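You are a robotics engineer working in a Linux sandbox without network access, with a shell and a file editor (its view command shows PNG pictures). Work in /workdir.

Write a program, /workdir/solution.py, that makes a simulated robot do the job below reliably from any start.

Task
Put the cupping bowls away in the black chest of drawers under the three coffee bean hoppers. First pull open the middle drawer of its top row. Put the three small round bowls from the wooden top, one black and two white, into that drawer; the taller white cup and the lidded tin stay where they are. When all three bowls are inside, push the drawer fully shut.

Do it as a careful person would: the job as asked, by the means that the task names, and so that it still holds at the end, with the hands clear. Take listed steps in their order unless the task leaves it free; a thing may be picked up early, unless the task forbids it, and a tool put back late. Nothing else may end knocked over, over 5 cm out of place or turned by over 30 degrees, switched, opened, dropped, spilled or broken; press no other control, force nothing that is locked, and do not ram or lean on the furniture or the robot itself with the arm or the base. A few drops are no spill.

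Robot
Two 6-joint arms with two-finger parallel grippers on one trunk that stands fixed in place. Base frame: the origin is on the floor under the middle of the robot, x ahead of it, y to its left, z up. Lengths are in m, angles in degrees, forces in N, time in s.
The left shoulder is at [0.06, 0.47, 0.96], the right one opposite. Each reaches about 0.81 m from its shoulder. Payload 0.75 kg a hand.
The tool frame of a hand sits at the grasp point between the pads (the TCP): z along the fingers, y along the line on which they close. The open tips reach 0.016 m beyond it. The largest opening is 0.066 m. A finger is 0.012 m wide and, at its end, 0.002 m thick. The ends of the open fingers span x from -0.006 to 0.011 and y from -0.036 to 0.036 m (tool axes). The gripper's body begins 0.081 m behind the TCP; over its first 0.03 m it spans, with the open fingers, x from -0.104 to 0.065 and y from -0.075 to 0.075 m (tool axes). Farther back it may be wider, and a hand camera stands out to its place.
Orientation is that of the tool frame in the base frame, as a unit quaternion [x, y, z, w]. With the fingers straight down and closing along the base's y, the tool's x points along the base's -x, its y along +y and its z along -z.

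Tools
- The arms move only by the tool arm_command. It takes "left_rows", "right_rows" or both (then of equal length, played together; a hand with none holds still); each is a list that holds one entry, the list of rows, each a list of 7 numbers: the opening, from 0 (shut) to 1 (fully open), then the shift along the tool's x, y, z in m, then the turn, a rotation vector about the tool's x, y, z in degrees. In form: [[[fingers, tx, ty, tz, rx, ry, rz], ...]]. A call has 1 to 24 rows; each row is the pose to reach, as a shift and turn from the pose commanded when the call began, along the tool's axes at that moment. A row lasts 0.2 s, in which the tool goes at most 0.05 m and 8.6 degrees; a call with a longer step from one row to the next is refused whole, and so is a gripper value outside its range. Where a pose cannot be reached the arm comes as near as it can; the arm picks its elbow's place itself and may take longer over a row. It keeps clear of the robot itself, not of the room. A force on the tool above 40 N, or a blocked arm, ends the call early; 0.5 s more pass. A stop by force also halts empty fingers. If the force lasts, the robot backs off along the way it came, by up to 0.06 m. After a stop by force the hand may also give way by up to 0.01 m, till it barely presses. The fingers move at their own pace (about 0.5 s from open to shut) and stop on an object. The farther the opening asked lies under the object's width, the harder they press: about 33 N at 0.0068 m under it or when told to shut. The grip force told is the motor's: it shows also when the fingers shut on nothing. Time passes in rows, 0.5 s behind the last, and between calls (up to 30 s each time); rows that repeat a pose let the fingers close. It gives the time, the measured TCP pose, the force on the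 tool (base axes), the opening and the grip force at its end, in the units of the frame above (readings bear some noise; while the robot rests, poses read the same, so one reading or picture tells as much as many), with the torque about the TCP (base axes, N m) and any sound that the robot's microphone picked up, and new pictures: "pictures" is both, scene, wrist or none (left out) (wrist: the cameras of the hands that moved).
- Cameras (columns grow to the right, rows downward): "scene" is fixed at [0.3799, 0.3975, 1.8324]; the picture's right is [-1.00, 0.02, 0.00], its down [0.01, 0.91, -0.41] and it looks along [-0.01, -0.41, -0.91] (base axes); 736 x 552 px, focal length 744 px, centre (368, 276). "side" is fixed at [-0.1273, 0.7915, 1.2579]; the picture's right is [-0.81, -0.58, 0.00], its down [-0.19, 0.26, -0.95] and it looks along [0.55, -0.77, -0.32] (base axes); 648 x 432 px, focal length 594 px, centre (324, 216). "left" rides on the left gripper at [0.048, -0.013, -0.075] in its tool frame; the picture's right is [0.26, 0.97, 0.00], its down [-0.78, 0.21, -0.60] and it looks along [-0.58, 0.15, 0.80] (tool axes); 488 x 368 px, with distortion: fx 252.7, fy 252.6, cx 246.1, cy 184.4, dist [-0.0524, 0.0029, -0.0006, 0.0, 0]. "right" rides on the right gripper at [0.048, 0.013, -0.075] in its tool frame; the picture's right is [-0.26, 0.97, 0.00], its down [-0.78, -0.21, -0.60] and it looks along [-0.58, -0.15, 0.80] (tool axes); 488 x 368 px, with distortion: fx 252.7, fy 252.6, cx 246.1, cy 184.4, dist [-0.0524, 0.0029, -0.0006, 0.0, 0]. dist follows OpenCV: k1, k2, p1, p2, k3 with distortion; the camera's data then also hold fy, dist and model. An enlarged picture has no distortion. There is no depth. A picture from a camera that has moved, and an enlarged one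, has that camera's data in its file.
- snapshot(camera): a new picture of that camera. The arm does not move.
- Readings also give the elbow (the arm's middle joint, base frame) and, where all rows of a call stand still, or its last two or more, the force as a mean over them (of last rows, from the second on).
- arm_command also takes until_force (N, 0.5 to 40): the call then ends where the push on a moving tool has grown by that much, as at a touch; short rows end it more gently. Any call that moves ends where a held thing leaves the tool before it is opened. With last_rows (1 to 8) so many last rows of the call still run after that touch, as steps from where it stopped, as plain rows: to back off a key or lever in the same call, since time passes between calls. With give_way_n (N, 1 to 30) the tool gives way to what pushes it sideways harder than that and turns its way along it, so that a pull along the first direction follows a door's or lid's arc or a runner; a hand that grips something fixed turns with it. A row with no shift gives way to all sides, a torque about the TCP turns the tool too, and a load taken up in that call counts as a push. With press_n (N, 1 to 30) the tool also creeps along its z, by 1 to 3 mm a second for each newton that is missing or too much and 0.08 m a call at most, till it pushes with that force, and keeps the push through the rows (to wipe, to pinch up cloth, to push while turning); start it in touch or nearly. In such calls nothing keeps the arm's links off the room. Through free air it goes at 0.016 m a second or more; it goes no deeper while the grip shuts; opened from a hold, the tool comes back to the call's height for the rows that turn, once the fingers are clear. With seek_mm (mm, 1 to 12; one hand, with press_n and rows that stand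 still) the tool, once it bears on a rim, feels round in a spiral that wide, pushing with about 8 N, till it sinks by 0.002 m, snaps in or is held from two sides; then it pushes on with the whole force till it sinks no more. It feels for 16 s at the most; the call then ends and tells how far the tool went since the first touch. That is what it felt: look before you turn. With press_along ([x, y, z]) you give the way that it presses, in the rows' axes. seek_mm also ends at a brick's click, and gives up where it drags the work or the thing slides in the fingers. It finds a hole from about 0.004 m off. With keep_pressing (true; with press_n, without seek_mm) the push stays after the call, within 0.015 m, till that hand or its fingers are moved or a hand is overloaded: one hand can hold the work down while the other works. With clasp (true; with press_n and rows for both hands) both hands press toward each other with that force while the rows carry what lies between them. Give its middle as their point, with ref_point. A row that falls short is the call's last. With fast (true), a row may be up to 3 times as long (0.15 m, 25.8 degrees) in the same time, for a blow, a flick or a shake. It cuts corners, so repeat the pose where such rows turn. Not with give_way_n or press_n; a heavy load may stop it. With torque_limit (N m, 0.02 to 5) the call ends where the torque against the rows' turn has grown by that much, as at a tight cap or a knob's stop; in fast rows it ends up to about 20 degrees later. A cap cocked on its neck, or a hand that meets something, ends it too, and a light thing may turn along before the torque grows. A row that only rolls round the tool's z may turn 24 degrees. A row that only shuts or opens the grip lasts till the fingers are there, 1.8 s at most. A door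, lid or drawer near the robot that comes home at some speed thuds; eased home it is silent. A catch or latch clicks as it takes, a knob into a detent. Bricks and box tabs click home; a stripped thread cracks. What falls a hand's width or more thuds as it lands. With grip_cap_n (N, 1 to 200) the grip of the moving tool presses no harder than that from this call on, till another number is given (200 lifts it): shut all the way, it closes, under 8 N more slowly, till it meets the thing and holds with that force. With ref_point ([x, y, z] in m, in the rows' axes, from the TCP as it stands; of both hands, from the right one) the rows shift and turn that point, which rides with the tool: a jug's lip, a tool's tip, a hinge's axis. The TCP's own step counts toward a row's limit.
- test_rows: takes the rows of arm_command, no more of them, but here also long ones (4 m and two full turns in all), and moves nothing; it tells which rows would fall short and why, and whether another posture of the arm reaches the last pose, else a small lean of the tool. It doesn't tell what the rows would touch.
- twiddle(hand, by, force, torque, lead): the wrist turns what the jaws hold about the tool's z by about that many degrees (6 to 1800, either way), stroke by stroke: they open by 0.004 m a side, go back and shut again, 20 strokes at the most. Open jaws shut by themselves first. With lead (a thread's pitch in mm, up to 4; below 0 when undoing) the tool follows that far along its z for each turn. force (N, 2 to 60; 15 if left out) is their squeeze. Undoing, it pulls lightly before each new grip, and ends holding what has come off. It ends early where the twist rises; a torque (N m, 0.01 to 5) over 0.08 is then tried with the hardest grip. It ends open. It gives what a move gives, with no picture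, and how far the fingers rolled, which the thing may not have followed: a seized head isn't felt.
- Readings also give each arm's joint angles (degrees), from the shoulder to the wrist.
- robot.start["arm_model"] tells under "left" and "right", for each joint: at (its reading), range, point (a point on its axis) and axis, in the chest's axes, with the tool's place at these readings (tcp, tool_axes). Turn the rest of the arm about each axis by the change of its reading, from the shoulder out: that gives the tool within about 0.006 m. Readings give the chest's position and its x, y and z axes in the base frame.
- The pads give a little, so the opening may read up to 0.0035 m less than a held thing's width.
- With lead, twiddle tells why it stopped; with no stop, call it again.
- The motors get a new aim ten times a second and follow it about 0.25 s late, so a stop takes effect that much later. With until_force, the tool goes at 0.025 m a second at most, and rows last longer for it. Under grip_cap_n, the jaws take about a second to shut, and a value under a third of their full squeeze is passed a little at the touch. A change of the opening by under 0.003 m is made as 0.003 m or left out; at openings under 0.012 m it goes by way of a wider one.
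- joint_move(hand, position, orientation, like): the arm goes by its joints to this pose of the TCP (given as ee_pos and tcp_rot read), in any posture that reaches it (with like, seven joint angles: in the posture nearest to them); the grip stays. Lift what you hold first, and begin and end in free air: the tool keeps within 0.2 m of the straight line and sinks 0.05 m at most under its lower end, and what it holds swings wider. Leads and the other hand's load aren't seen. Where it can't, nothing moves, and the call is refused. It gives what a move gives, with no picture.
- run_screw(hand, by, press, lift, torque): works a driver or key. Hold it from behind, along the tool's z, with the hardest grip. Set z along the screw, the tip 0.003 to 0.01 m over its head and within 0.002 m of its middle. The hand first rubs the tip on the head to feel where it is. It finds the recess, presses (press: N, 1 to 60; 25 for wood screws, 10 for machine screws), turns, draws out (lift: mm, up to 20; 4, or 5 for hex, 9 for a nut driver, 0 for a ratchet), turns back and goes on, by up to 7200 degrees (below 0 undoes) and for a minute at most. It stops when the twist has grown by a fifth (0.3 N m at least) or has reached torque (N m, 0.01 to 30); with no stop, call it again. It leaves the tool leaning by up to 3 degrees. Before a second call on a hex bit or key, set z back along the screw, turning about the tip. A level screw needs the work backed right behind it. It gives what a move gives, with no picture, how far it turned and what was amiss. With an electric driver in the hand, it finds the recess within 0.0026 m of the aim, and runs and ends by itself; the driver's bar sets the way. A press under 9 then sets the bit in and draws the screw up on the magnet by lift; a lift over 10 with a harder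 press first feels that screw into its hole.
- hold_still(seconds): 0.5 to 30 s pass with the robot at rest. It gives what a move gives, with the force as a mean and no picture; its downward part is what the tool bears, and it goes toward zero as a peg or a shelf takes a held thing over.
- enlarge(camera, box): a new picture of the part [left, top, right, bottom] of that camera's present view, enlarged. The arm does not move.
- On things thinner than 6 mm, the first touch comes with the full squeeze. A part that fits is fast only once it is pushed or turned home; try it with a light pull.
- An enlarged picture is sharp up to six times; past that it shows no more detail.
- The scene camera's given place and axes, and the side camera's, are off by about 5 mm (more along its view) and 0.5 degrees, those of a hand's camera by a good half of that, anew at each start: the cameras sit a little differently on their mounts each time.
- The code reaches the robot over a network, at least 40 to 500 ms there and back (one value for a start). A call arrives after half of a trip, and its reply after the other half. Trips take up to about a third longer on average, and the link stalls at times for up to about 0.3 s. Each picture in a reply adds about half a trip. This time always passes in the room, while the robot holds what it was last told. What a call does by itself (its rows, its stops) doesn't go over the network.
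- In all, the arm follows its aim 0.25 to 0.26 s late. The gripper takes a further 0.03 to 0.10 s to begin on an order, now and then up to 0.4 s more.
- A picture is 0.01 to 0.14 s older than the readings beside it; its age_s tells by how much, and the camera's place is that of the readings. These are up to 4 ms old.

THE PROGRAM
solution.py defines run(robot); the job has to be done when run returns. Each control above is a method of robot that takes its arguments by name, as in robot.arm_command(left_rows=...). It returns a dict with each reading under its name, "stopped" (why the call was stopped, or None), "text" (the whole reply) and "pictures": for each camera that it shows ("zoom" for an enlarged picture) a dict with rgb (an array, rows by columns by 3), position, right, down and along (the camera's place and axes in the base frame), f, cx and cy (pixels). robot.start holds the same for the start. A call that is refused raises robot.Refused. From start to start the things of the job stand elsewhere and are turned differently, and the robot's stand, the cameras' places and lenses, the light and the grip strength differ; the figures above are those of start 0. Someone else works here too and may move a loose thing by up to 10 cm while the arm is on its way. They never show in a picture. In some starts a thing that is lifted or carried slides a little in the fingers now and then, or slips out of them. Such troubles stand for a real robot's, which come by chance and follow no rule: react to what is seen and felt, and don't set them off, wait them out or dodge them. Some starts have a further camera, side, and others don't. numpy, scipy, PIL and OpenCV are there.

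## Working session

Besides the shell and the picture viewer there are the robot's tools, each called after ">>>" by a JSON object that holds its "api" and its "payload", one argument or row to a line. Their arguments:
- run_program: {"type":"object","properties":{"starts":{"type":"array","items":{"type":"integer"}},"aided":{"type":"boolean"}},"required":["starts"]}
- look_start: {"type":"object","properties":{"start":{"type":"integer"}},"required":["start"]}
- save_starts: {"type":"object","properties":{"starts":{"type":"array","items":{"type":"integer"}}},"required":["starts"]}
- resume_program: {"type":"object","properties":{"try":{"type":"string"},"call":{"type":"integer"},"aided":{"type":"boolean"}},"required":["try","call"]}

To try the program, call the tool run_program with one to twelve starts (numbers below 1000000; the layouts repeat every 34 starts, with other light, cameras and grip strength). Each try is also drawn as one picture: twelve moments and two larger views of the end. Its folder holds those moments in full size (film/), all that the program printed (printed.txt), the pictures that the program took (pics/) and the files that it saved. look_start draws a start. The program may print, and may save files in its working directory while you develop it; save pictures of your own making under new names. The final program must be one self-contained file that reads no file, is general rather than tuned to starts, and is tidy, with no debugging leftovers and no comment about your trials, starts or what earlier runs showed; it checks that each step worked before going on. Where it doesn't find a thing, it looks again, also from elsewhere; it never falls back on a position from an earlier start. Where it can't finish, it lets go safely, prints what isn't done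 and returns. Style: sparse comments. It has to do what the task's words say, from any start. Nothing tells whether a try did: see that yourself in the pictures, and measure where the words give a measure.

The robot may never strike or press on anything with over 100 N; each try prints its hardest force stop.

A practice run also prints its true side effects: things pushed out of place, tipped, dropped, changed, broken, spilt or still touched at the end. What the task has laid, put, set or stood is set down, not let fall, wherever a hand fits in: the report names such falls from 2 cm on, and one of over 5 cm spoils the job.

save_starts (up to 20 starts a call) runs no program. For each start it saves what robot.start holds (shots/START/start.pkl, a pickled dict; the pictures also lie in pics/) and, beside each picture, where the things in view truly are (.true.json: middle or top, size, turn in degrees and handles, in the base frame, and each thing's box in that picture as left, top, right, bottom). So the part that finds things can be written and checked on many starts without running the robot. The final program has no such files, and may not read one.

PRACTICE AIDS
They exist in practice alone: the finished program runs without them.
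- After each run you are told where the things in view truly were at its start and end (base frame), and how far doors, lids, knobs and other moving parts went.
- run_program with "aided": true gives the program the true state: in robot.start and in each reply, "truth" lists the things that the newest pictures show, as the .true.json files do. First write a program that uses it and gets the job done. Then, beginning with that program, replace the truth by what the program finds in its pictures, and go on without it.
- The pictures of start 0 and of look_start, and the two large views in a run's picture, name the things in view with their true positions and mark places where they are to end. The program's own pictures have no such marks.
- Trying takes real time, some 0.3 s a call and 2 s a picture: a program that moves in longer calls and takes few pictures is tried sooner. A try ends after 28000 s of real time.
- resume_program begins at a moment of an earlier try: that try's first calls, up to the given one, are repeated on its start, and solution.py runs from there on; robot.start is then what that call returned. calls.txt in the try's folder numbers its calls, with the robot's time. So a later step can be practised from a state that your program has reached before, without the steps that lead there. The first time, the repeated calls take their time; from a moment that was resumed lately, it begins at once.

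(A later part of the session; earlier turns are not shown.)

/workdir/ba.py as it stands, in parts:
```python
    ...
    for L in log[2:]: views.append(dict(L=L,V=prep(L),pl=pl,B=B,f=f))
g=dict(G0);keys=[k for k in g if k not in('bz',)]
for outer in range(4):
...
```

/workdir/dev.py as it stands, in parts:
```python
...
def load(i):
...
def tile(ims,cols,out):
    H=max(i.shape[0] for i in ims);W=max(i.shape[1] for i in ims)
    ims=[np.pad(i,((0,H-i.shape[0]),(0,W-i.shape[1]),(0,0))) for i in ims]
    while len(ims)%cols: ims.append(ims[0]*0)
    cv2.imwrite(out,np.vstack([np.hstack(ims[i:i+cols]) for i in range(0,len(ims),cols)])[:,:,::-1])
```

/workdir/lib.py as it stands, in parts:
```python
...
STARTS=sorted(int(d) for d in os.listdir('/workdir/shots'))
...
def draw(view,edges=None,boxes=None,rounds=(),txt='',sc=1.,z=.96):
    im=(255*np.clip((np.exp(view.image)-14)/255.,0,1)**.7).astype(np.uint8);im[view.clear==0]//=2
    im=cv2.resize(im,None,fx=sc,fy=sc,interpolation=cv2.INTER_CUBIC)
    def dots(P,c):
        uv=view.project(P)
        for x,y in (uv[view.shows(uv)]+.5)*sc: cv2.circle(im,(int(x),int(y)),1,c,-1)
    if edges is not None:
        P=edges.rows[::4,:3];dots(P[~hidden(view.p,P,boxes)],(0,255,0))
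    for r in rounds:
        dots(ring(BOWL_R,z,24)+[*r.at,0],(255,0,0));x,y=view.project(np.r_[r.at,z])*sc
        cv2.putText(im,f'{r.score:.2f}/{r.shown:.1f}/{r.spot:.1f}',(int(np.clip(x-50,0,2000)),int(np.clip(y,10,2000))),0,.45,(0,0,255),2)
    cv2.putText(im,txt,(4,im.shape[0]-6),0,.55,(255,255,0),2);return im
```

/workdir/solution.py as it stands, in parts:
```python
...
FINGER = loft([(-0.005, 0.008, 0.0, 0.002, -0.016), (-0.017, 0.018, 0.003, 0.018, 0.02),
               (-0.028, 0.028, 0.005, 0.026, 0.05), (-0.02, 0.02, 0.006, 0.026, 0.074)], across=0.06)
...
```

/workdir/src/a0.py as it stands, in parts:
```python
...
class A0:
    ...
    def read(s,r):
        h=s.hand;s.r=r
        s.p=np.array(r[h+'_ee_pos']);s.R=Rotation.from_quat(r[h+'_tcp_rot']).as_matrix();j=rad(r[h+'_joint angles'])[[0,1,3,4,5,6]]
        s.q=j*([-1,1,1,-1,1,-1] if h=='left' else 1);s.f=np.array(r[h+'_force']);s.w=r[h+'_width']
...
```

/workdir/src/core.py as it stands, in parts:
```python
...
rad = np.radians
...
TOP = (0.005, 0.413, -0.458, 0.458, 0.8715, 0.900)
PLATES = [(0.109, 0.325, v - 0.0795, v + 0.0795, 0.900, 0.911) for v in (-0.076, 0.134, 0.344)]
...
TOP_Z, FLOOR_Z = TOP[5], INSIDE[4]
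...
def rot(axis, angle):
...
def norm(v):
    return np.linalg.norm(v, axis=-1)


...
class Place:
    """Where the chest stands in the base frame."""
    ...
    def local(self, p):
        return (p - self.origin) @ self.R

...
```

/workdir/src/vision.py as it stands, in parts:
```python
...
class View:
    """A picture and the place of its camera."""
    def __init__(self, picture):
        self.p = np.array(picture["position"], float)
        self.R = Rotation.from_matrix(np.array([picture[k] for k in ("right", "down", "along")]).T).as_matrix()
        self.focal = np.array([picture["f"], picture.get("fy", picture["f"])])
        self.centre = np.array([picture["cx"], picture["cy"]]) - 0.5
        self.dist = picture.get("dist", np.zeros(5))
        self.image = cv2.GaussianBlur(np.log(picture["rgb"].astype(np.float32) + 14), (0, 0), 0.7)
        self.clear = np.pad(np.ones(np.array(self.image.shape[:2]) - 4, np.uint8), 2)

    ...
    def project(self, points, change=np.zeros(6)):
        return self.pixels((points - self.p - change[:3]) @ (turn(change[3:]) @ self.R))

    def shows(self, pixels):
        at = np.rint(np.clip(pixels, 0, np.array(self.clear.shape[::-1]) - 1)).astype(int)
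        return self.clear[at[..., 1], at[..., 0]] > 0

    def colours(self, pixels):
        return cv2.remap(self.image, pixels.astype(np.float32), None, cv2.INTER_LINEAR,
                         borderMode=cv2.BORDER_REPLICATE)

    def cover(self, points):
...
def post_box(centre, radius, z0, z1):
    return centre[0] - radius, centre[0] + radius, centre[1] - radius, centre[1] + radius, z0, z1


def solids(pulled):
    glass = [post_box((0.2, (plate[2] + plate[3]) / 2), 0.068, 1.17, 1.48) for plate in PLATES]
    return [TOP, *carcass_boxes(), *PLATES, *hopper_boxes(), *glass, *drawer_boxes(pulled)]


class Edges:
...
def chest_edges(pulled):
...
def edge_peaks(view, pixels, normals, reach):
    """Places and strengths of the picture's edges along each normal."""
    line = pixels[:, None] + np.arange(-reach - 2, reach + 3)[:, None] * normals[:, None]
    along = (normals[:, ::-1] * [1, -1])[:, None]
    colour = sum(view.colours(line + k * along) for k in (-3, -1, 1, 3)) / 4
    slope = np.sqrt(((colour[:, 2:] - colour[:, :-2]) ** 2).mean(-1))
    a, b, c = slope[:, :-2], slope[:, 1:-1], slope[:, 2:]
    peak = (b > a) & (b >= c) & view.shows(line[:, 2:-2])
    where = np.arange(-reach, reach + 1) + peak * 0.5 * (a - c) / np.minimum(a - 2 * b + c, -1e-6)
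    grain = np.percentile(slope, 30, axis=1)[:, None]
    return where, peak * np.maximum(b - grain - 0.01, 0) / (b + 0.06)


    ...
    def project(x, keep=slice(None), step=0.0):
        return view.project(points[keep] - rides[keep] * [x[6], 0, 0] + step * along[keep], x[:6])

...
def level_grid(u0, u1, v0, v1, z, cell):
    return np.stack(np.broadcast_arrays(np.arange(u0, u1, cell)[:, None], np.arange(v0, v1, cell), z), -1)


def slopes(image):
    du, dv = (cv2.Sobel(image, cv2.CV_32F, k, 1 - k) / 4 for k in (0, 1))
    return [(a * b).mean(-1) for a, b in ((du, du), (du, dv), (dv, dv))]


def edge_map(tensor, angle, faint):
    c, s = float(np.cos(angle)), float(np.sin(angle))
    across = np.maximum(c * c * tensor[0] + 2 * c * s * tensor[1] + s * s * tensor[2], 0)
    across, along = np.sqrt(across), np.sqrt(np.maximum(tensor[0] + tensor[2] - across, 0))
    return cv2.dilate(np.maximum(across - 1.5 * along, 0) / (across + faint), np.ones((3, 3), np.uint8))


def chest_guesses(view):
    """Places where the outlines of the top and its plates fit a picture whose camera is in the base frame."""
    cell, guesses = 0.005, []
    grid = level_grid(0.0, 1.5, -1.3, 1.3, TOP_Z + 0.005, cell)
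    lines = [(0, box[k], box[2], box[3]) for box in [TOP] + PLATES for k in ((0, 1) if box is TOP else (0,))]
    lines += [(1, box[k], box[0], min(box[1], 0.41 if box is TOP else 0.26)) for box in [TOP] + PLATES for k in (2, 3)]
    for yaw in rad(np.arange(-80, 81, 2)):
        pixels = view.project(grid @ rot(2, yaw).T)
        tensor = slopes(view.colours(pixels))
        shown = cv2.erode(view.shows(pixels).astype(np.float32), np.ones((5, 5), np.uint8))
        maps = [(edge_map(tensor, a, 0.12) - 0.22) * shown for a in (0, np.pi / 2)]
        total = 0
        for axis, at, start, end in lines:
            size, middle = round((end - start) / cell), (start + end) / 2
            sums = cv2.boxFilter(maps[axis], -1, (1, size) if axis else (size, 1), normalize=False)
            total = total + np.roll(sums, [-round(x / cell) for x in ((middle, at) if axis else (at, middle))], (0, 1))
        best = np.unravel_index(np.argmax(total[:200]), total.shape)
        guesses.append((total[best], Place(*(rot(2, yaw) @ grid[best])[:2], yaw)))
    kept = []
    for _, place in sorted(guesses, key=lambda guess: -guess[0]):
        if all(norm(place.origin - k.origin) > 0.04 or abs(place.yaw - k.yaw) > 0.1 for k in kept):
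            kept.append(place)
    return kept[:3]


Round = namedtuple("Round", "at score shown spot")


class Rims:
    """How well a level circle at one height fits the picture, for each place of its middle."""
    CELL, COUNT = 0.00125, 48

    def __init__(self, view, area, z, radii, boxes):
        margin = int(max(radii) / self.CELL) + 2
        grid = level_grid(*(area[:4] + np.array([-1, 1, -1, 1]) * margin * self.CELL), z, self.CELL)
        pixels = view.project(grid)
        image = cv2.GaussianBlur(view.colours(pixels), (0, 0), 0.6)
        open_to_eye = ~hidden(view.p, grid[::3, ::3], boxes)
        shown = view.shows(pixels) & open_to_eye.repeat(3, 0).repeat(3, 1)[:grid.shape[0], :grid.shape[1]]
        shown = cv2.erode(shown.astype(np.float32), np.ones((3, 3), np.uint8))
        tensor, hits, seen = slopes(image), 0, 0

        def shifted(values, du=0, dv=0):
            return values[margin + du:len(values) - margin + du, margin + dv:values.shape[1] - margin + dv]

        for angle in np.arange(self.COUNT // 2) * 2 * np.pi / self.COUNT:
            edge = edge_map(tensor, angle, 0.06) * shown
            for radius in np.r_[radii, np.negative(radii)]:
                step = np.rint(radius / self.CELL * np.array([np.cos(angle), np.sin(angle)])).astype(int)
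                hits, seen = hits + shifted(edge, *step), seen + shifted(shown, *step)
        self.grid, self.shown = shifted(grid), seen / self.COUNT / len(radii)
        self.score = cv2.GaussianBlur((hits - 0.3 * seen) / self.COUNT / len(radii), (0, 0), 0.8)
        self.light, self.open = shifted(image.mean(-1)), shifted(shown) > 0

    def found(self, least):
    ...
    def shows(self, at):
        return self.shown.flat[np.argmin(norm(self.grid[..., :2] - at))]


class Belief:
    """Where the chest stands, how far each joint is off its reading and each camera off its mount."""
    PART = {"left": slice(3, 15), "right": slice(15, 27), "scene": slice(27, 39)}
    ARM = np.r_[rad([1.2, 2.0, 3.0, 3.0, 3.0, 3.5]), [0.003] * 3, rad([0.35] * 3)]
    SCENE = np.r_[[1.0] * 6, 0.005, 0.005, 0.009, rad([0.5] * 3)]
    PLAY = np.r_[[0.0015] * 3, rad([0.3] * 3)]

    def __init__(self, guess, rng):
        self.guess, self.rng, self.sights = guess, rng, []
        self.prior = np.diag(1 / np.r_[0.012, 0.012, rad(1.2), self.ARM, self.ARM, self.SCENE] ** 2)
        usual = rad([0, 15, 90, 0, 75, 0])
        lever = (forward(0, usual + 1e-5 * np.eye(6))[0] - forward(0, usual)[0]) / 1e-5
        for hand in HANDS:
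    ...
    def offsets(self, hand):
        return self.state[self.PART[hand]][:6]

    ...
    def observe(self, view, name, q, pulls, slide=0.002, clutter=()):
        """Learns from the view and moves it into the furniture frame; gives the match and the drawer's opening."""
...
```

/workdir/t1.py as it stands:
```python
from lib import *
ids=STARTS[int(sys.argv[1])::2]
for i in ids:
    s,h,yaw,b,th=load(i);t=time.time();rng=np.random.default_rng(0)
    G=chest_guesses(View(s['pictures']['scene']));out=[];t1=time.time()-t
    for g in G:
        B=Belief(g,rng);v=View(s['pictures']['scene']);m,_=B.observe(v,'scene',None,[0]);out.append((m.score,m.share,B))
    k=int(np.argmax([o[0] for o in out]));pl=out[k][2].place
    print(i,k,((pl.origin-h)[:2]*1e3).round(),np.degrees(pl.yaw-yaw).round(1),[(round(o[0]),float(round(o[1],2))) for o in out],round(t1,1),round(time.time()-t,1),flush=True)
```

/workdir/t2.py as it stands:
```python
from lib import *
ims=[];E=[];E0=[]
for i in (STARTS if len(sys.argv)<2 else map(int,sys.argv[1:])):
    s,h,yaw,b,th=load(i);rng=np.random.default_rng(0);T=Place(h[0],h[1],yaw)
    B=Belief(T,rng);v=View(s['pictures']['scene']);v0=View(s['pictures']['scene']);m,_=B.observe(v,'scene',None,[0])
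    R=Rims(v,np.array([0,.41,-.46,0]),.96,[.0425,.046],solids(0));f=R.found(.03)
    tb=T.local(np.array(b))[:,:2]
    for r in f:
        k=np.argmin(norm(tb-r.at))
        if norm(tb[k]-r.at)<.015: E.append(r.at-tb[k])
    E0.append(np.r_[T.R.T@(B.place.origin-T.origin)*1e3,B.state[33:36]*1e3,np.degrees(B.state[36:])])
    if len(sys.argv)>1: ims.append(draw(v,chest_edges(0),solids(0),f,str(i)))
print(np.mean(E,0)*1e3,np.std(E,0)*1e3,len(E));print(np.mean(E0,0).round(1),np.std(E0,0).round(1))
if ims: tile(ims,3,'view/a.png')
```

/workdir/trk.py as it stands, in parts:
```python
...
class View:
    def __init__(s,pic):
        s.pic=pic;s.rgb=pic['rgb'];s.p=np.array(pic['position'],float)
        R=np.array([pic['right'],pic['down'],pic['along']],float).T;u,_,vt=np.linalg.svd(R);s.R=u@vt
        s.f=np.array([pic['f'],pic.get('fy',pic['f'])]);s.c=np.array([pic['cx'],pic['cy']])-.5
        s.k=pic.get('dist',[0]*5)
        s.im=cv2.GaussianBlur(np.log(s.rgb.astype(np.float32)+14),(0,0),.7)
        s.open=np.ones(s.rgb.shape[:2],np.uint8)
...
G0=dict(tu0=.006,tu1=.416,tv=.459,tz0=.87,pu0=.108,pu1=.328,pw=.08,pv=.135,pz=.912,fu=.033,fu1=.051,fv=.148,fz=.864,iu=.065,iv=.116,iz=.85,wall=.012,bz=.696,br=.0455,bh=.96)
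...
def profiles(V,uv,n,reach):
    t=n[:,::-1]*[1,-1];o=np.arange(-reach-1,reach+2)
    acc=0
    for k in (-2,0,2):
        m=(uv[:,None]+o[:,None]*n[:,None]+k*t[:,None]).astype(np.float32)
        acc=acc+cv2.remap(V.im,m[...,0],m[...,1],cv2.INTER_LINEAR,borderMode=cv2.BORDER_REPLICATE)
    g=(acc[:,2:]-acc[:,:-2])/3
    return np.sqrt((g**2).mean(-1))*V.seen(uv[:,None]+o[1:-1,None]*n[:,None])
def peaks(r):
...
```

View /workdir/view/a.png

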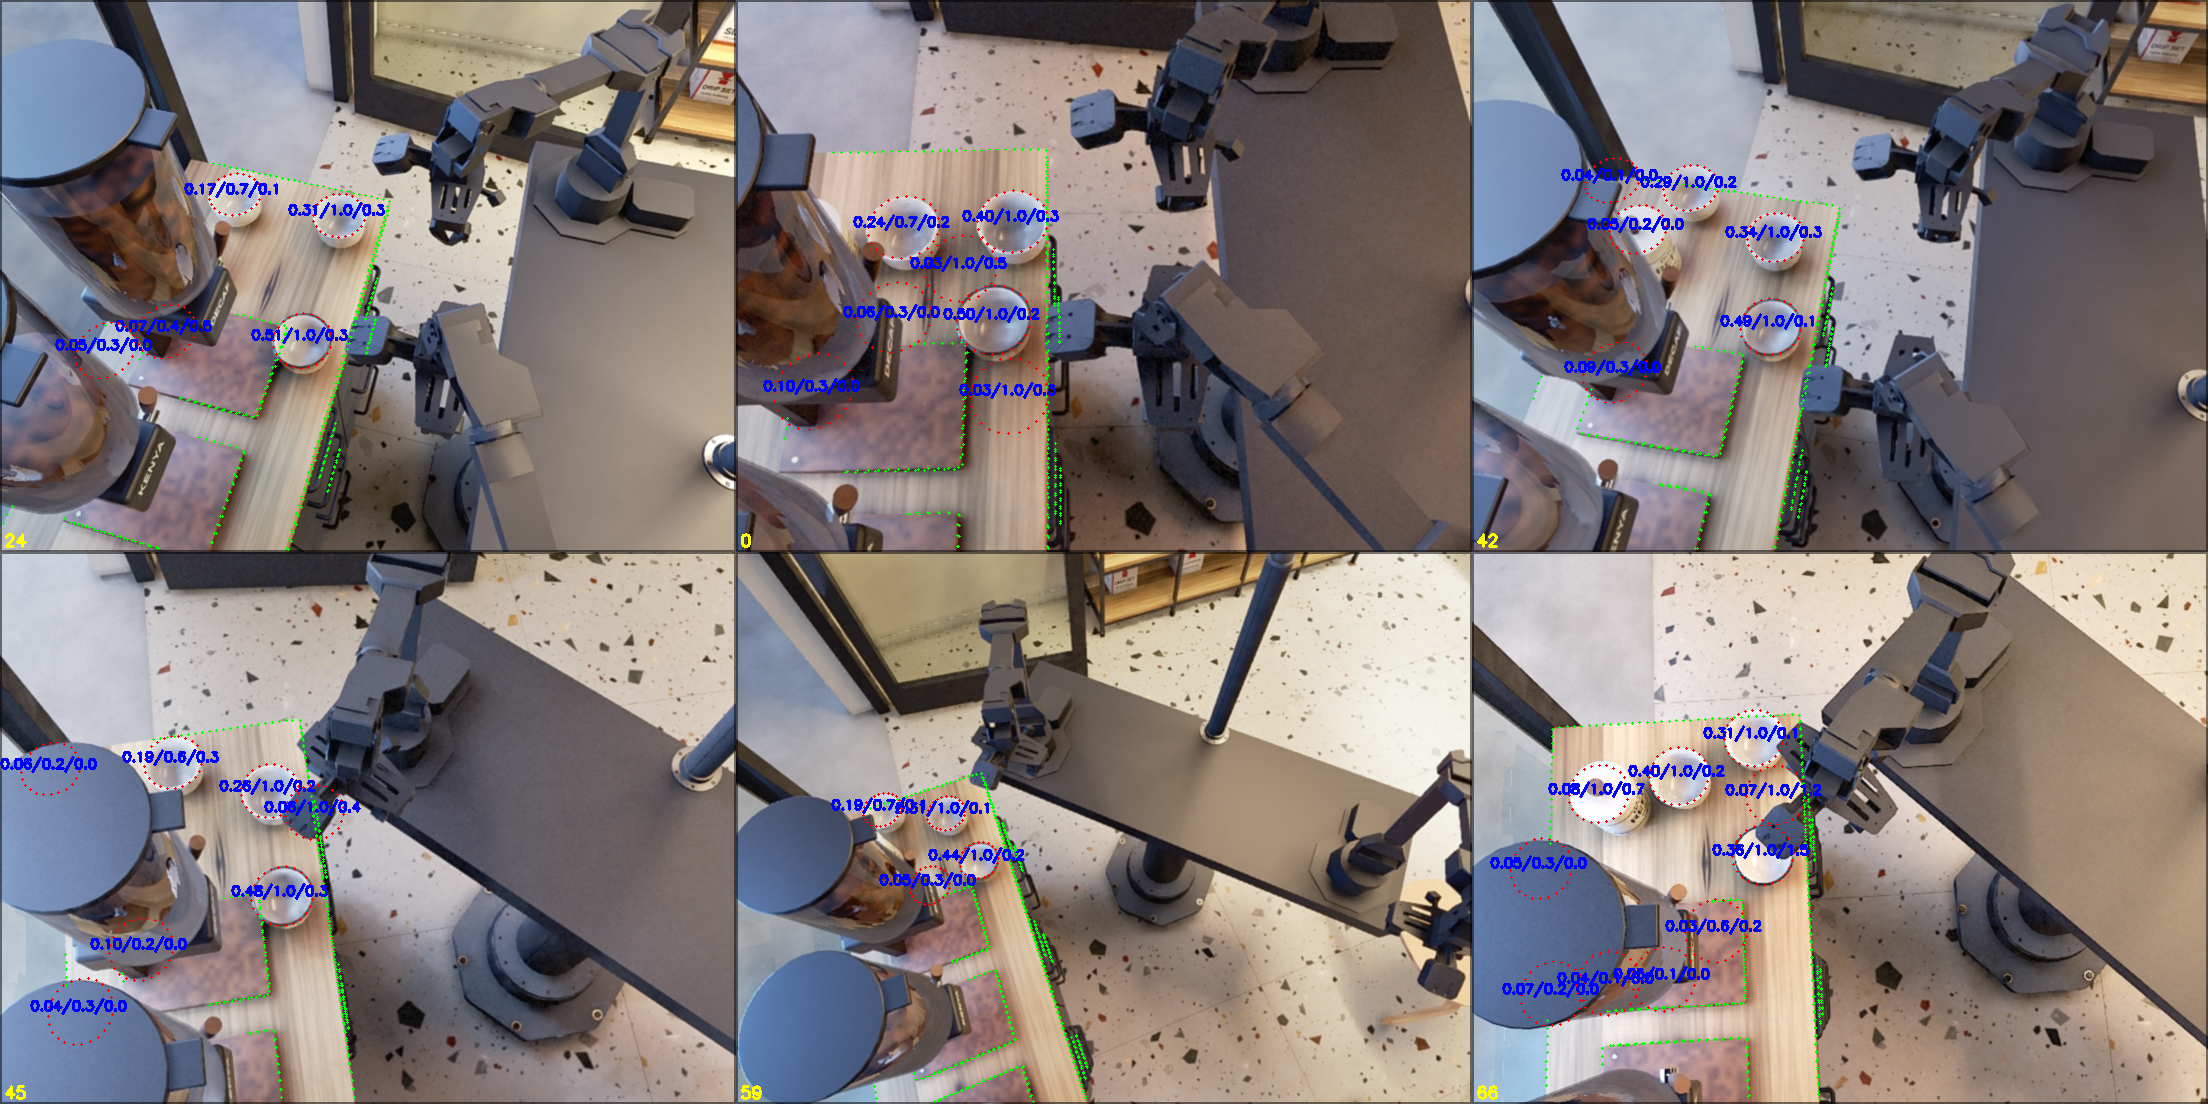

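```bash
cd /workdir; python3 - <<'E'
s=open('src/vision.py').read()
s=s.replace('''cv2.GaussianBlur(np.log(picture["rgb"].astype(np.float32) + 14), (0, 0), 0.7)''','''cv2.GaussianBlur(picture["rgb"].astype(np.float32) + 14, (0, 0), 0.7)''')
s=s.replace('''    grain = np.percentile(slope, 30, axis=1)[:, None]
    return where, peak * np.maximum(b - grain - 0.01, 0) / (b + 0.06)''','''    b = b / colour[:, 2:-2].mean(-1)
    grain = np.percentile(b, 30, axis=1)[:, None]
    return where, peak * np.maximum(b - grain - 0.01, 0) / (b + 0.06)''')
s=s.replace("image = cv2.GaussianBlur(view.colours(pixels), (0, 0), 0.6)","image = cv2.GaussianBlur(np.log(view.colours(pixels)), (0, 0), 0.6)")
a=s.index("def chest_guesses");b=s.index("Round = ")
s=s[:a]+'''def chest_guesses(view):
    """Places where the light top with its darker plates fits a picture whose camera is in the base frame."""
    cell, guesses = 0.005, []
    grid = level_grid(0.0, 1.5, -1.3, 1.3, TOP_Z + 0.005, cell)
    lines = [(0, 1, TOP[0], TOP[2], TOP[3]), (1, 0, TOP[2], *TOP[:2]), (1, 0, TOP[3], *TOP[:2])]
    for u0, _, v0, v1, _, _ in PLATES:
        lines += [(0, -1, u0, v0, v1), (1, -1, v0, u0, 0.26), (1, 1, v1, u0, 0.26)]
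    for yaw in rad(np.arange(-80, 81, 2)):
        pixels = view.project(grid @ rot(2, yaw).T)
        image = np.log(view.colours(pixels))
        shown = cv2.erode(view.shows(pixels).astype(np.float32), np.ones((5, 5), np.uint8))
        tensor, total = slopes(image), 0
        maps = [edge_map(tensor, a, 0.08) for a in (0, np.pi / 2)]
        rise = [cv2.Sobel(image[..., 1], cv2.CV_32F, 1 - k, k, ksize=7) for k in (0, 1)]
        for axis, sign, at, start, end in lines:
            size, middle = round((end - start) / cell), (start + end) / 2
            hits = (maps[axis] * (sign * rise[axis] >= 0) - 0.2) * shown * (0.5 if start == TOP[2] else 1)
            sums = cv2.boxFilter(hits, -1, (1, size) if axis else (size, 1), normalize=False)
            total = total + np.roll(sums, [-round(x / cell) for x in ((middle, at) if axis else (at, middle))], (0, 1))
        for _ in range(3):
            best = np.unravel_index(np.argmax(total[:200]), total.shape)
            guesses.append((total[best], Place(*(rot(2, yaw) @ grid[best])[:2], yaw)))
            total[norm(grid - grid[best]) < 0.06] = 0
    kept = []
    for _, place in sorted(guesses, key=lambda guess: -guess[0]):
        if all(norm(place.origin - k.origin) > 0.06 or abs(place.yaw - k.yaw) > 0.15 for k in kept):
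            kept.append(place)
    return kept[:6]


'''+s[b:]
open('src/vision.py','w').write(s)
s=open('lib.py').read().replace("(np.exp(view.image)-14)","(view.image-14)");open('lib.py','w').write(s)
s=open('trk.py').read()
s=s.replace("np.log(s.rgb.astype(np.float32)+14)","s.rgb.astype(np.float32)+14")
s=s.replace("return np.sqrt((g**2).mean(-1))*V.seen","return np.sqrt((g**2).mean(-1))/(cv2.blur(acc.mean(-1)/3,(15,1))[:,1:-1])*V.seen")
open('trk.py','w').write(s)
s=open('ba.py').read()
s=s.replace("g=dict(G0);","g=dict(G0);g.update(tu0=.005,tu1=.413,tv=.458,tz0=.8715,pu0=.109,pu1=.325,pw=.0795,pv=.134,pz=.911,fu=.034,fu1=.052,fv=.147,iu=.066,wall=.011,iz=.8495,br=.046,bh=.9603);")
open('ba.py','w').write(s)
E
(python3 ba.py runs/008_start2/log.pkl runs/008_start20/log.pkl 2>&1 | head -4 & python3 t2.py; wait)
(python3 t1.py 0 > /tmp/a.txt & python3 t1.py 1 > /tmp/b.txt; wait); sort -n /tmp/a.txt /tmp/b.txt | awk '$2!=0 || NR%8==0'
```

```text
[ 1.43423812 -0.01224303] [1.935044   1.78015301] 219
[-5.1  0.4  0.  -0.6 -0.5 -0.2 -0.1  0.1 -0. ] [3.4 3.3 0.  0.8 0.7 4.9 0.2 0.3 0.1]
0.556 {'tu0': 0.0049, 'tu1': 0.4131, 'tv': 0.458, 'tz0': 0.871, 'pu0': 0.1092, 'pu1': 0.3251, 'pw': 0.0793, 'pv': 0.1334, 'pz': 0.9111, 'fu': 0.0347, 'fu1': 0.0525, 'fv': 0.1469, 'fz': 0.8639, 'iu': 0.0664, 'iv': 0.1161, 'iz': 0.8493, 'wall': 0.0105, 'br': 0.046, 'bh': 0.9602}
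0.562 {'tu0': 0.0046, 'tu1': 0.4128, 'tv': 0.4585, 'tz0': 0.871, 'pu0': 0.109, 'pu1': 0.3248, 'pw': 0.0792, 'pv': 0.1331, 'pz': 0.9111, 'fu': 0.0351, 'fu1': 0.0528, 'fv': 0.1465, 'fz': 0.8639, 'iu': 0.0666, 'iv': 0.1161, 'iz': 0.8493, 'wall': 0.0101, 'br': 0.046, 'bh': 0.9606}
0.565 {'tu0': 0.0045, 'tu1': 0.4125, 'tv': 0.4588, 'tz0': 0.8711, 'pu0': 0.1088, 'pu1': 0.3243, 'pw': 0.0793, 'pv': 0.1328, 'pz': 0.9111, 'fu': 0.0355, 'fu1': 0.0532, 'fv': 0.1463, 'fz': 0.8638, 'iu': 0.0669, 'iv': 0.1161, 'iz': 0.8493, 'wall': 0.0098, 'br': 0.046, 'bh': 0.9609}
0.567 {'tu0': 0.0044, 'tu1': 0.4129, 'tv': 0.459, 'tz0': 0.871, 'pu0': 0.109, 'pu1': 0.3245, 'pw': 0.0793, 'pv': 0.1329, 'pz': 0.9111, 'fu': 0.0357, 'fu1': 0.0533, 'fv': 0.146, 'fz': 0.8639, 'iu': 0.0669, 'iv': 0.1161, 'iz': 0.8491, 'wall': 0.0096, 'br': 0.0459, 'bh': 0.9612}
0 2 [-1.  1.] 1.1 [(-9, 0.21), (-42, 0.16), (68, 0.45), (-24, 0.21), (-1, 0.26), (-51, 0.13)] 3.5 4.5
7 0 [-12.   4.] 0.0 [(113, 0.56), (89, 0.55), (-5, 0.25), (-10, 0.22), (6, 0.3), (5, 0.3)] 3.1 4.0
15 1 [-18.   4.] 0.0 [(-14, 0.21), (55, 0.45), (-5, 0.25), (-3, 0.25), (-9, 0.23), (-29, 0.18)] 3.2 3.8
23 0 [-8. 16.] -0.0 [(72, 0.53), (12, 0.32), (57, 0.51), (47, 0.52), (14, 0.32), (34, 0.37)] 3.1 3.7
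25 2 [4. 6.] -0.2 [(10, 0.32), (-5, 0.24), (72, 0.51), (6, 0.32), (-20, 0.18), (-20, 0.19)] 3.1 3.7
31 0 [-8.  7.] -0.4 [(74, 0.48), (55, 0.4), (-10, 0.23), (55, 0.48), (7, 0.3), (-4, 0.24)] 3.2 4.1
32 1 [-10.  11.] -0.3 [(-3, 0.24), (80, 0.57), (-5, 0.24), (-5, 0.23), (37, 0.4), (-8, 0.22)] 3.1 3.7
35 1 [-9. -2.] -0.2 [(2, 0.27), (58, 0.45), (-9, 0.23), (0, 0.26), (0, 0.0), (-7, 0.26)] 3.0 3.5
39 0 [-9.  6.] -0.7 [(94, 0.52), (-32, 0.2), (-20, 0.19), (30, 0.34), (-8, 0.24), (-2, 0.32)] 2.8 3.7
42 5 [ 703. -134.] -51.8 [(-9, 0.22), (-15, 0.21), (13, 0.33), (3, 0.28), (8, 0.3), (17, 0.34)] 2.9 3.3
43 2 [-3.  5.] -0.1 [(-20, 0.17), (-20, 0.18), (104, 0.6), (2, 0.28), (3, 0.28), (63, 0.57)] 2.9 3.3
47 0 [-4.  4.] 0.4 [(78, 0.49), (13, 0.31), (65, 0.49), (18, 0.36), (0, 0.26), (-11, 0.21)] 2.8 3.4
50 1 [ 3. 17.] -0.2 [(11, 0.32), (67, 0.51), (9, 0.32), (0, 0.3), (-13, 0.2), (-19, 0.21)] 3.0 3.5
55 0 [-2.  2.] -0.4 [(80, 0.46), (30, 0.33), (7, 0.3), (-2, 0.25), (37, 0.37), (-37, 0.15)] 2.9 3.8
59 5 [ 6. 26.] -0.2 [(0, 0.28), (-2, 0.25), (-20, 0.18), (-16, 0.19), (6, 0.3), (67, 0.5)] 2.9 3.4
62 1 [-10.   6.] -0.5 [(15, 0.37), (68, 0.51), (-27, 0.15), (2, 0.28), (-20, 0.18), (-12, 0.21)] 3.1 3.7
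63 0 [-14.  -5.] 0.2 [(107, 0.54), (4, 0.27), (21, 0.3), (-24, 0.2), (11, 0.32), (0, 0.27)] 3.0 4.0
65 2 [-0.  3.] -0.2 [(89, 0.52), (11, 0.31), (114, 0.53), (8, 0.3), (-29, 0.18), (5, 0.29)] 3.1 4.0
72 0 [-3.  2.] 0.1 [(159, 0.65), (-13, 0.21), (-3, 0.24), (-1, 0.24), (45, 0.58), (-3, 0.23)] 3.2 3.6
```

```bash
cd /workdir; cat > /tmp/t3.py <<'E'
import sys;sys.path.insert(0,'/workdir')
from lib import *
E=[];P=[]
for i in STARTS:
    s,h,yaw,b,th=load(i);T=Place(h[0],h[1],yaw)
    v=View(s['pictures']['scene']);v.p,v.R=T.local(v.p),T.R.T@v.R
    f=Rims(v,np.array([0,.41,-.46,0]),.96,[.0425,.046],solids(0)).found(.2);tb=T.local(np.array(b))[:,:2];e=[];p=[]
    for r in f:
        k=np.argmin(norm(tb-r.at))
        if norm(tb[k]-r.at)<.04: e.append(r.at-tb[k]);p.append(v.project(np.r_[r.at,.96])-v.project(np.r_[tb[k],.96]))
    if e:E.append(np.mean(e,0));P.append(np.mean(p,0))
print(np.mean(E,0)*1e3,np.std(E,0)*1e3,np.mean(P,0),np.std(P,0),len(E))
for i in (42,59,43):
    s,h,yaw,b,th=load(i);print(i,h,np.degrees(yaw),[(g.origin[:2].round(2),round(np.degrees(g.yaw))) for g in chest_guesses(View(s['pictures']['scene']))])
E
python3 /tmp/t3.py
```

```text
[-0.47523642 -0.85610545] [7.22972527 6.90481579] [ 0.52066674 -0.30815805] [3.7385622  3.41352004] 74
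42 [0.435 0.235 0.789] -0.0 [(array([ 1.08, -0.57]), 46), (array([ 0.2 , -0.07]), -4), (array([1.18, 0.05]), -52), (array([1.3 , 0.02]), -46), (array([ 1.23, -0.  ]), -52), (array([1.14, 0.1 ]), -52)]
59 [ 0.544 -0.212  0.789] -45.0 [(array([ 0.37, -0.33]), -52), (array([ 0.43, -0.4 ]), -52), (array([ 0.37, -0.26]), -60), (array([ 0.42, -0.33]), -62), (array([-0.67, -0.6 ]), -58), (array([ 0.56, -0.19]), -46)]
43 [ 0.544 -0.141  0.789] -45.0 [(array([ 0.13, -0.36]), -50), (array([ 0.34, -0.37]), -60), (array([ 0.55, -0.14]), -46), (array([-0.6 , -0.92]), -50), (array([-0.67, -0.82]), -52), (array([0.82, 0.12]), -48)]
```

```bash
cd /workdir; python3 - <<'E'
s=open('src/vision.py').read()
a=s.index("def chest_guesses");b=s.index("    kept = []")
s=s[:a]+'''def chest_guesses(view):
    """Places where the light wooden top with its darker plates fits a picture whose camera is in the base frame."""
    cell, guesses = 0.006, []
    grid = level_grid(0.0, 1.5, -1.3, 1.3, TOP_Z + 0.005, cell)
    lines = [(0, 1, TOP[0], TOP[2], TOP[3]), (1, 0, TOP[2], *TOP[:2])]
    for u0, _, v0, v1, _, _ in PLATES:
        lines += [(0, -1, u0, v0, v1), (1, -1, v0, u0, 0.24), (1, 1, v1, u0, 0.24)]
    red, green, blue = np.moveaxis(np.log(view.image), -1, 0)
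    usual = np.median(green), np.median(red - blue)
    for yaw in rad(np.arange(-80, 81, 2)):
        pixels = view.project(grid @ rot(2, yaw).T)
        red, green, blue = np.moveaxis(cv2.blur(np.log(view.colours(pixels)), (3, 3)), -1, 0)
        shown = cv2.erode(view.shows(pixels).astype(np.float32), np.ones((7, 7), np.uint8))
        wood = np.clip(np.minimum(green - usual[0] + 0.1, 2 * (red - blue - usual[1] + 0.1)) / 0.2, 0, 1)
        hits = {}
        for axis in (0, 1):
            for sign in (1, -1):
                inner, outer = (np.roll([green, red - blue, wood], k * sign, axis + 1) for k in (-2, 2))
                hits[axis, sign] = np.clip((inner[0] - outer[0]) / 0.3, -1, 1) * inner[2]
            hits[axis, 0] = np.clip(np.abs(inner[1] - outer[1]) / 0.15, 0, 1) * outer[2]
        total = 0
        for axis, sign, at, start, end in lines:
            size, middle = round((end - start) / cell), (start + end) / 2
            sums = cv2.boxFilter((hits[axis, sign] - 0.2) * shown, -1, (1, size) if axis else (size, 1),
                                 normalize=False)
            total = total + np.roll(sums, [-round(x / cell) for x in ((middle, at) if axis else (at, middle))], (0, 1))
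        for _ in range(3):
            best = np.unravel_index(np.argmax(total[:-80]), total.shape)
            guesses.append((total[best], Place(*(rot(2, yaw) @ grid[best])[:2], yaw)))
            total[norm(grid - grid[best]) < 0.06] = 0
'''+s[b:]
open('src/vision.py','w').write(s)
E
(python3 t1.py 0 > /tmp/a.txt & python3 t1.py 1 > /tmp/b.txt; wait); sort -n /tmp/a.txt /tmp/b.txt | cut -c1-110 | awk '$2!=0 || NR%4==0'; sort -n /tmp/a.txt /tmp/b.txt | tr -d '[]' | awk '{if($3*$3+$4*$4>400)print $1,$3,$4}'
```

```text
3 0 [ -3. -17.] 0.2 [(82, 0.49), (40, 0.37), (23, 0.32), (67, 0.49), (-25, 0.19), (-19, 0.21)] 2.0 3.1
7 0 [-13.   9.] -0.0 [(113, 0.55), (67, 0.47), (52, 0.41), (1, 0.28), (19, 0.36), (85, 0.56)] 1.9 2.9
11 0 [2. 2.] 0.2 [(63, 0.5), (46, 0.43), (19, 0.33), (36, 0.4), (-13, 0.11), (-10, 0.1)] 1.9 2.4
15 0 [-18.   4.] 0.4 [(55, 0.45), (22, 0.33), (37, 0.38), (-9, 0.12), (-10, 0.12), (-9, 0.1)] 1.8 2.3
19 0 [-12.   3.] 0.4 [(79, 0.52), (37, 0.38), (35, 0.37), (-12, 0.23), (-20, 0.19), (-22, 0.18)] 1.7 2.4
23 0 [-9. 15.] 0.3 [(72, 0.53), (34, 0.37), (17, 0.32), (25, 0.36), (40, 0.52), (11, 0.33)] 1.9 2.5
27 0 [-11.  -2.] -0.4 [(86, 0.51), (38, 0.38), (19, 0.31), (-2, 0.26), (-20, 0.19), (-8, 0.24)] 1.7 2.5
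31 0 [-11.   8.] -0.1 [(74, 0.48), (55, 0.4), (34, 0.36), (47, 0.4), (24, 0.39), (22, 0.33)] 1.8 2.9
35 0 [-5. -8.] 0.1 [(57, 0.45), (51, 0.45), (33, 0.37), (35, 0.38), (-9, 0.22), (-27, 0.19)] 1.9 2.6
39 0 [-10.   6.] -0.4 [(92, 0.52), (45, 0.37), (44, 0.38), (71, 0.52), (10, 0.34), (21, 0.38)] 1.7 2.4
43 0 [-6. -0.] -0.1 [(105, 0.61), (95, 0.56), (65, 0.57), (-13, 0.24), (71, 0.56), (-26, 0.16)] 1.8 2.5
47 0 [-5.  7.] 0.4 [(79, 0.49), (38, 0.38), (64, 0.43), (0, 0.31), (-19, 0.22), (2, 0.33)] 1.7 2.4
51 0 [-18.   1.] 0.1 [(73, 0.5), (32, 0.36), (14, 0.3), (-14, 0.22), (-21, 0.19), (-1, 0.28)] 1.7 2.4
55 0 [-7.  1.] -0.1 [(80, 0.46), (43, 0.35), (31, 0.34), (1, 0.26), (54, 0.46), (21, 0.36)] 1.7 2.6
59 0 [ 3. 23.] 0.1 [(68, 0.5), (60, 0.46), (23, 0.34), (43, 0.5), (35, 0.45), (-6, 0.27)] 1.6 2.2
63 0 [-13.  -8.] 0.2 [(107, 0.54), (48, 0.38), (44, 0.36), (-12, 0.26), (-11, 0.24), (-16, 0.21)] 1.7 2.7
67 0 [-16.   1.] 0.8 [(153, 0.6), (84, 0.45), (61, 0.46), (-43, 0.16), (128, 0.61), (112, 0.61)] 1.6 2.8
72 0 [-4.  0.] 0.4 [(162, 0.67), (95, 0.52), (139, 0.66), (75, 0.55), (40, 0.52), (-33, 0.17)] 1.7 2.5
22 -20. 3.
59 3. 23.
66 -19. 13.
```

```bash
cd /workdir; sed -i 's/SCENE = np.r_\[\[1.0\] \* 6, 0.005, 0.005, 0.009, rad(\[0.5\] \* 3)\]/SCENE = np.r_[[1.0] * 6, 0.008, 0.008, 0.009, rad([0.5] * 3)]/' src/vision.py; cat > t4.py <<'E'
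from lib import *
for i in map(int,sys.argv[1:]):
    s,h,yaw,b,th=load(i);rng=np.random.default_rng(0);T=Place(h[0],h[1],yaw);tb=T.local(np.array(b))[:,:2]
    B=Belief(chest_guesses(View(s['pictures']['scene']))[0],rng);B.observe(View(s['pictures']['scene']),'scene',None,[0])
    log=pickle.load(open(f'runs/008_start{i}/log.pkl','rb'));ims=[];last=0
    for k,L in enumerate(log):
        for t in L['truth']:
            if t['name']=='top spare lid drawer': last=t['now']
        v=View(L['pic']);F=FINGER+[0,L['w']/2,0]
        for sg in (1,-1): v.cover((F*[1,sg,1])@L['R'].T+L['p'])
        t0=time.time();m,pulled=B.observe(v,L['hand'],L['q'],[last],.003,[post_box(c,.04,.9,.955) for c in tb]);t0=time.time()-t0
        f=Rims(v,np.array([0,.41,-.46,0]),.96,[.0425,.046],solids(last)).found(.06)
        e=[(((r.at-tb[np.argmin(norm(tb-r.at))])*1e3).round().tolist(),round(r.score,2)) for r in f]
        print(k,'chg',(m.change[:3]*1e3).round(),np.degrees(m.change[3:6]).round(1),'sc',round(m.score),round(m.share,2),'pull',round((pulled-last)*1e3),e,'%.1fs'%t0)
        ims.append(draw(v,chest_edges(pulled),solids(pulled),f,str(k)))
    print('place',((B.place.origin-h)[:2]*1e3).round(),np.degrees(B.place.yaw-yaw).round(1),np.degrees(B.offsets(L['hand'])).round(1))
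    tile(ims[:16],4,f'view/t{i}.png')
E
python3 t4.py 2 20
```

```text
0 chg [-23.   7.   0.] [-0.5  1.5  4.6] sc 43 0.53 pull -3 [] 0.1s
1 chg [-6. -3. -2.] [ 0.2 -0.  -0.8] sc 34 0.57 pull -2 [] 0.0s
2 chg [ 2. -8.  3.] [-0.2 -0.3 -0. ] sc 36 0.4 pull -1 [] 0.1s
3 chg [-1. -8. -2.] [ 0.2 -0.1 -0.3] sc 83 0.46 pull -3 [] 0.1s
4 chg [ 1. -2.  2.] [ 0.  -0.2  0. ] sc 7 0.37 pull 0 [([-3.0, 3.0], 0.16), ([2.0, 1.0], 0.14), ([58.0, 139.0], 0.09)] 0.0s
5 chg [ 1. -3.  1.] [ 0.2  0.5 -0.2] sc 41 0.36 pull 0 [] 0.1s
6 chg [-3. -1. -2.] [-0.4 -0.7 -0.4] sc 21 0.37 pull -2 [] 0.0s
7 chg [ 2. -1.  1.] [ 0.2 -0.   0.2] sc 29 0.41 pull -2 [([-1.0, 2.0], 0.22), ([2.0, -2.0], 0.08), ([74.0, 84.0], 0.07)] 0.0s
8 chg [ 2. -3.  1.] [-0.1  0.1  0.2] sc 25 0.39 pull 2 [] 0.0s
9 chg [-0. -5. -2.] [ 0.3 -0.   0.1] sc 61 0.44 pull -3 [] 0.1s
10 chg [0. 2. 1.] [ 0.1  0.2 -0.3] sc 13 0.44 pull 0 [([1.0, 1.0], 0.11), ([130.0, 153.0], 0.08)] 0.0s
11 chg [-0. -1. -1.] [ 0.2 -0.  -0.1] sc 67 0.44 pull 4 [] 0.1s
12 chg [ 1.  0. -1.] [ 0.1 -0.1  0.3] sc 95 0.47 pull -3 [] 0.1s
13 chg [ 1.  1. -1.] [ 0.1 -0.1 -0.1] sc 5 0.44 pull 0 [([-1.0, -3.0], 0.4), ([-48.0, 75.0], 0.08)] 0.0s
14 chg [ 1. -2. -5.] [ 0.4 -0.7  0.1] sc 23 0.36 pull -2 [] 0.1s
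15 chg [ 0. -3. -3.] [ 0.2 -0.1  0.2] sc 84 0.42 pull -4 [] 0.1s
16 chg [-2.  3.  1.] [-0.1 -0.1  0. ] sc 12 0.4 pull 0 [([2.0, -4.0], 0.32), ([-2.0, -3.0], 0.31), ([110.0, -83.0], 0.1)] 0.0s
17 chg [ 0.  0. -2.] [-0.1 -0.  -0.2] sc 43 0.35 pull -3 [] 0.1s
18 chg [1. 0. 0.] [ 0.1  0.1 -0.2] sc 51 0.41 pull -2 [([2.0, -8.0], 0.2), ([-65.0, 118.0], 0.07)] 0.1s
19 chg [-1.  1.  1.] [ 0.1 -0.2 -0.1] sc 3 0.41 pull 0 [([0.0, -4.0], 0.3), ([-4.0, -2.0], 0.18)] 0.0s
20 chg [4. 5. 2.] [ 0.3  0.2 -0.1] sc 26 0.34 pull -2 [] 0.1s
21 chg [-0.  4. -0.] [ 0.2  0.1 -0.1] sc 52 0.39 pull -2 [([6.0, -4.0], 0.24), ([-32.0, -105.0], 0.07)] 0.1s
22 chg [6. 1. 3.] [ 0.2  0.7 -0.4] sc 42 0.49 pull -2 [([0.0, -1.0], 0.35), ([-1.0, -2.0], 0.33), ([-3.0, -1.0], 0.09)] 0.0s
23 chg [ 0. -1.  1.] [-0.2  0.  -0.3] sc 30 0.36 pull 0 [] 0.1s
24 chg [ 2. -1.  1.] [-0.1  0.5 -0. ] sc 57 0.44 pull -3 [([-1.0, -4.0], 0.14)] 0.1s
25 chg [0. 0. 0.] [ 0.1 -0.1  0. ] sc 8 0.41 pull 0 [([3.0, -3.0], 0.19), ([2.0, -1.0], 0.16)] 0.0s
26 chg [1. 5. 1.] [-0.3  0.  -0.4] sc 80 0.43 pull -2 [] 0.1s
27 chg [1. 2. 1.] [-0.2 -0.1 -0.1] sc 49 0.38 pull -3 [([-0.0, -2.0], 0.1), ([-65.0, 83.0], 0.09)] 0.1s
place [3. 4.] 0.1 [ 1.  -1.   1.7 -1.7 -3.1 -0. ]
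0 chg [-15.  -3.   1.] [1.1 0.9 2.5] sc 55 0.58 pull -3 [([25.0, 84.0], 0.06)] 0.1s
1 chg [-1. -1. -3.] [ 0.1 -0.3  0. ] sc 42 0.62 pull -1 [] 0.0s
2 chg [  1. -13.  -8.] [-0.  -0.6  0.3] sc 73 0.42 pull -2 [] 0.1s
3 chg [ 3. -2. -1.] [0.1 0.4 0.2] sc 76 0.48 pull 2 [] 0.1s
4 chg [-1.  2. -1.] [-0.2  0.   0.1] sc 28 0.51 pull 0 [([2.0, -0.0], 0.28), ([-3.0, -0.0], 0.26), ([20.0, -193.0], 0.07)] 0.0s
5 chg [-1. -4. -1.] [0.4 0.2 0.2] sc 51 0.42 pull -2 [] 0.1s
6 chg [-1.  3. -0.] [-0.1  0.2  0.4] sc 45 0.37 pull -2 [] 0.1s
7 chg [-1.  0.  0.] [-0.   0.4 -0.3] sc 16 0.55 pull 0 [([2.0, -1.0], 0.07)] 0.0s
8 chg [ 1. -0.  1.] [-0.2  0.3 -0.3] sc 48 0.39 pull -1 [] 0.1s
9 chg [-2. -3.  1.] [ 0.2 -0.1  0.2] sc 35 0.37 pull -1 [] 0.1s
10 chg [-0.  2. -2.] [-0.1 -0.3 -0.1] sc 53 0.43 pull 0 [([-0.0, -2.0], 0.4), ([2.0, 1.0], 0.12), ([-51.0, 44.0], 0.07)] 0.1s
11 chg [1. 1. 0.] [-0.3  0.1  0.2] sc 80 0.43 pull -2 [] 0.1s
12 chg [-1.  0.  2.] [0.5 0.2 0. ] sc 42 0.37 pull 0 [([2.0, -12.0], 0.11), ([-61.0, 3.0], 0.06)] 0.1s
13 chg [2. 1. 3.] [ 0.2  0.2 -0.2] sc 41 0.5 pull 0 [([1.0, -0.0], 0.34), ([1.0, -1.0], 0.19), ([1.0, -4.0], 0.08), ([154.0, 31.0], 0.07), ([-71.0, 55.0], 0.06)] 0.0s
14 chg [ 3. -2. -2.] [ 0.2 -0.1  0.2] sc 97 0.5 pull -3 [] 0.1s
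15 chg [2. 4. 1.] [-0.   0.3 -0.3] sc 96 0.52 pull -3 [] 0.1s
16 chg [-1. -1. -1.] [-0.2 -0.4 -0.2] sc 25 0.6 pull -1 [([-0.0, -2.0], 0.19)] 0.0s
17 chg [ 1. -1.  2.] [ 0.1  0.2 -0.1] sc 89 0.49 pull -2 [] 0.1s
18 chg [-0.  4.  1.] [ 0.3  0.1 -0.3] sc 45 0.49 pull -1 [] 0.0s
19 chg [-0. -1.  1.] [0.  0.2 0.1] sc 15 0.34 pull 0 [([-0.0, -0.0], 0.23)] 0.0s
20 chg [ 1. -1. -0.] [0.2 0.2 0.2] sc 23 0.34 pull -2 [] 0.1s
21 chg [-2.  2.  0.] [ 0.3  0.2 -0.2] sc 54 0.39 pull -1 [] 0.1s
22 chg [-1.  1.  1.] [ 0.  -0.1  0. ] sc 20 0.53 pull 0 [([3.0, -2.0], 0.13), ([-18.0, -15.0], 0.1)] 0.0s
23 chg [ 0. -5. -1.] [0.1 0.2 0.2] sc 93 0.47 pull -3 [] 0.1s
24 chg [ 0. -3. -2.] [ 0.2 -0.1  0.2] sc 32 0.36 pull 0 [] 0.1s
25 chg [-2. -1.  1.] [-0.1  0.1  0.1] sc 27 0.38 pull -2 [([3.0, 1.0], 0.29), ([4.0, -2.0], 0.27), ([-35.0, -9.0], 0.09), ([-57.0, 67.0], 0.06)] 0.1s
26 chg [ 2. -2. -3.] [0.4 0.1 0.1] sc 98 0.47 pull -5 [] 0.1s
27 chg [4. 5. 1.] [-0.1  0.4 -0.5] sc 54 0.5 pull 0 [] 0.1s
place [3. 4.] 0.2 [ 1.  -0.2  0.5 -1.4 -2.   0.9]
```

```bash
cd /workdir; ls src; wc -l src/*.py; sed -n 1,40p src/core.py
```

```text
a0.py
collect.py
core.py
vision.py
   51 src/a0.py
   89 src/collect.py
  288 src/core.py
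  342 src/vision.py
  770 total
from collections import namedtuple

import cv2
import numpy as np
from scipy.spatial.transform import Rotation

rad = np.radians
UP = np.array([0.0, 0.0, 1.0])
HANDS = ("left", "right")

# Furniture frame: origin on the floor under the shut drawer's handle, u into the chest, v to its left.
TOP = (0.005, 0.413, -0.458, 0.458, 0.8715, 0.900)
PLATES = [(0.109, 0.325, v - 0.0795, v + 0.0795, 0.900, 0.911) for v in (-0.076, 0.134, 0.344)]
FRONT_U, HANDLE_Z, TRAVEL = 0.034, 0.789, 0.218
COLUMN, ROW = 0.3, 0.192
PANEL = (FRONT_U, 0.052, -0.147, 0.147, 0.675, 0.864)
INSIDE = (0.066, 0.321, -0.116, 0.116, 0.696, 0.8495)
WALL = 0.011
TOP_Z, FLOOR_Z = TOP[5], INSIDE[4]
BOWL_R, BOWL_H, FOOT_R = 0.046, 0.060, 0.024
TIN_R, TIN_H = 0.046, 0.118

SHOULDER = {"left": np.array([0.06, 0.47, 0.96]), "right": np.array([0.06, -0.47, 0.96])}
UPPER, FORE, TOOL, BEND = np.hypot(0.3, 0.06), 0.3, 0.2, np.arctan2(0.06, 0.3)
Q_LOW = rad([-150.0, -70.0, 36.0, -150.0, 18.0, -168.0])
Q_HIGH = rad([150.0, 67.0, 160.0, 150.0, 121.0, 168.0])
JAW = 0.066


class Trouble(Exception):
    pass


# ---------------------------------------------------------------- geometry

def rot(axis, angle):
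    angle = np.asarray(angle, float)
    i, j = (axis + 1) % 3, (axis + 2) % 3
    R = np.zeros(angle.shape + (3, 3))
    R[..., axis, axis] = 1
```

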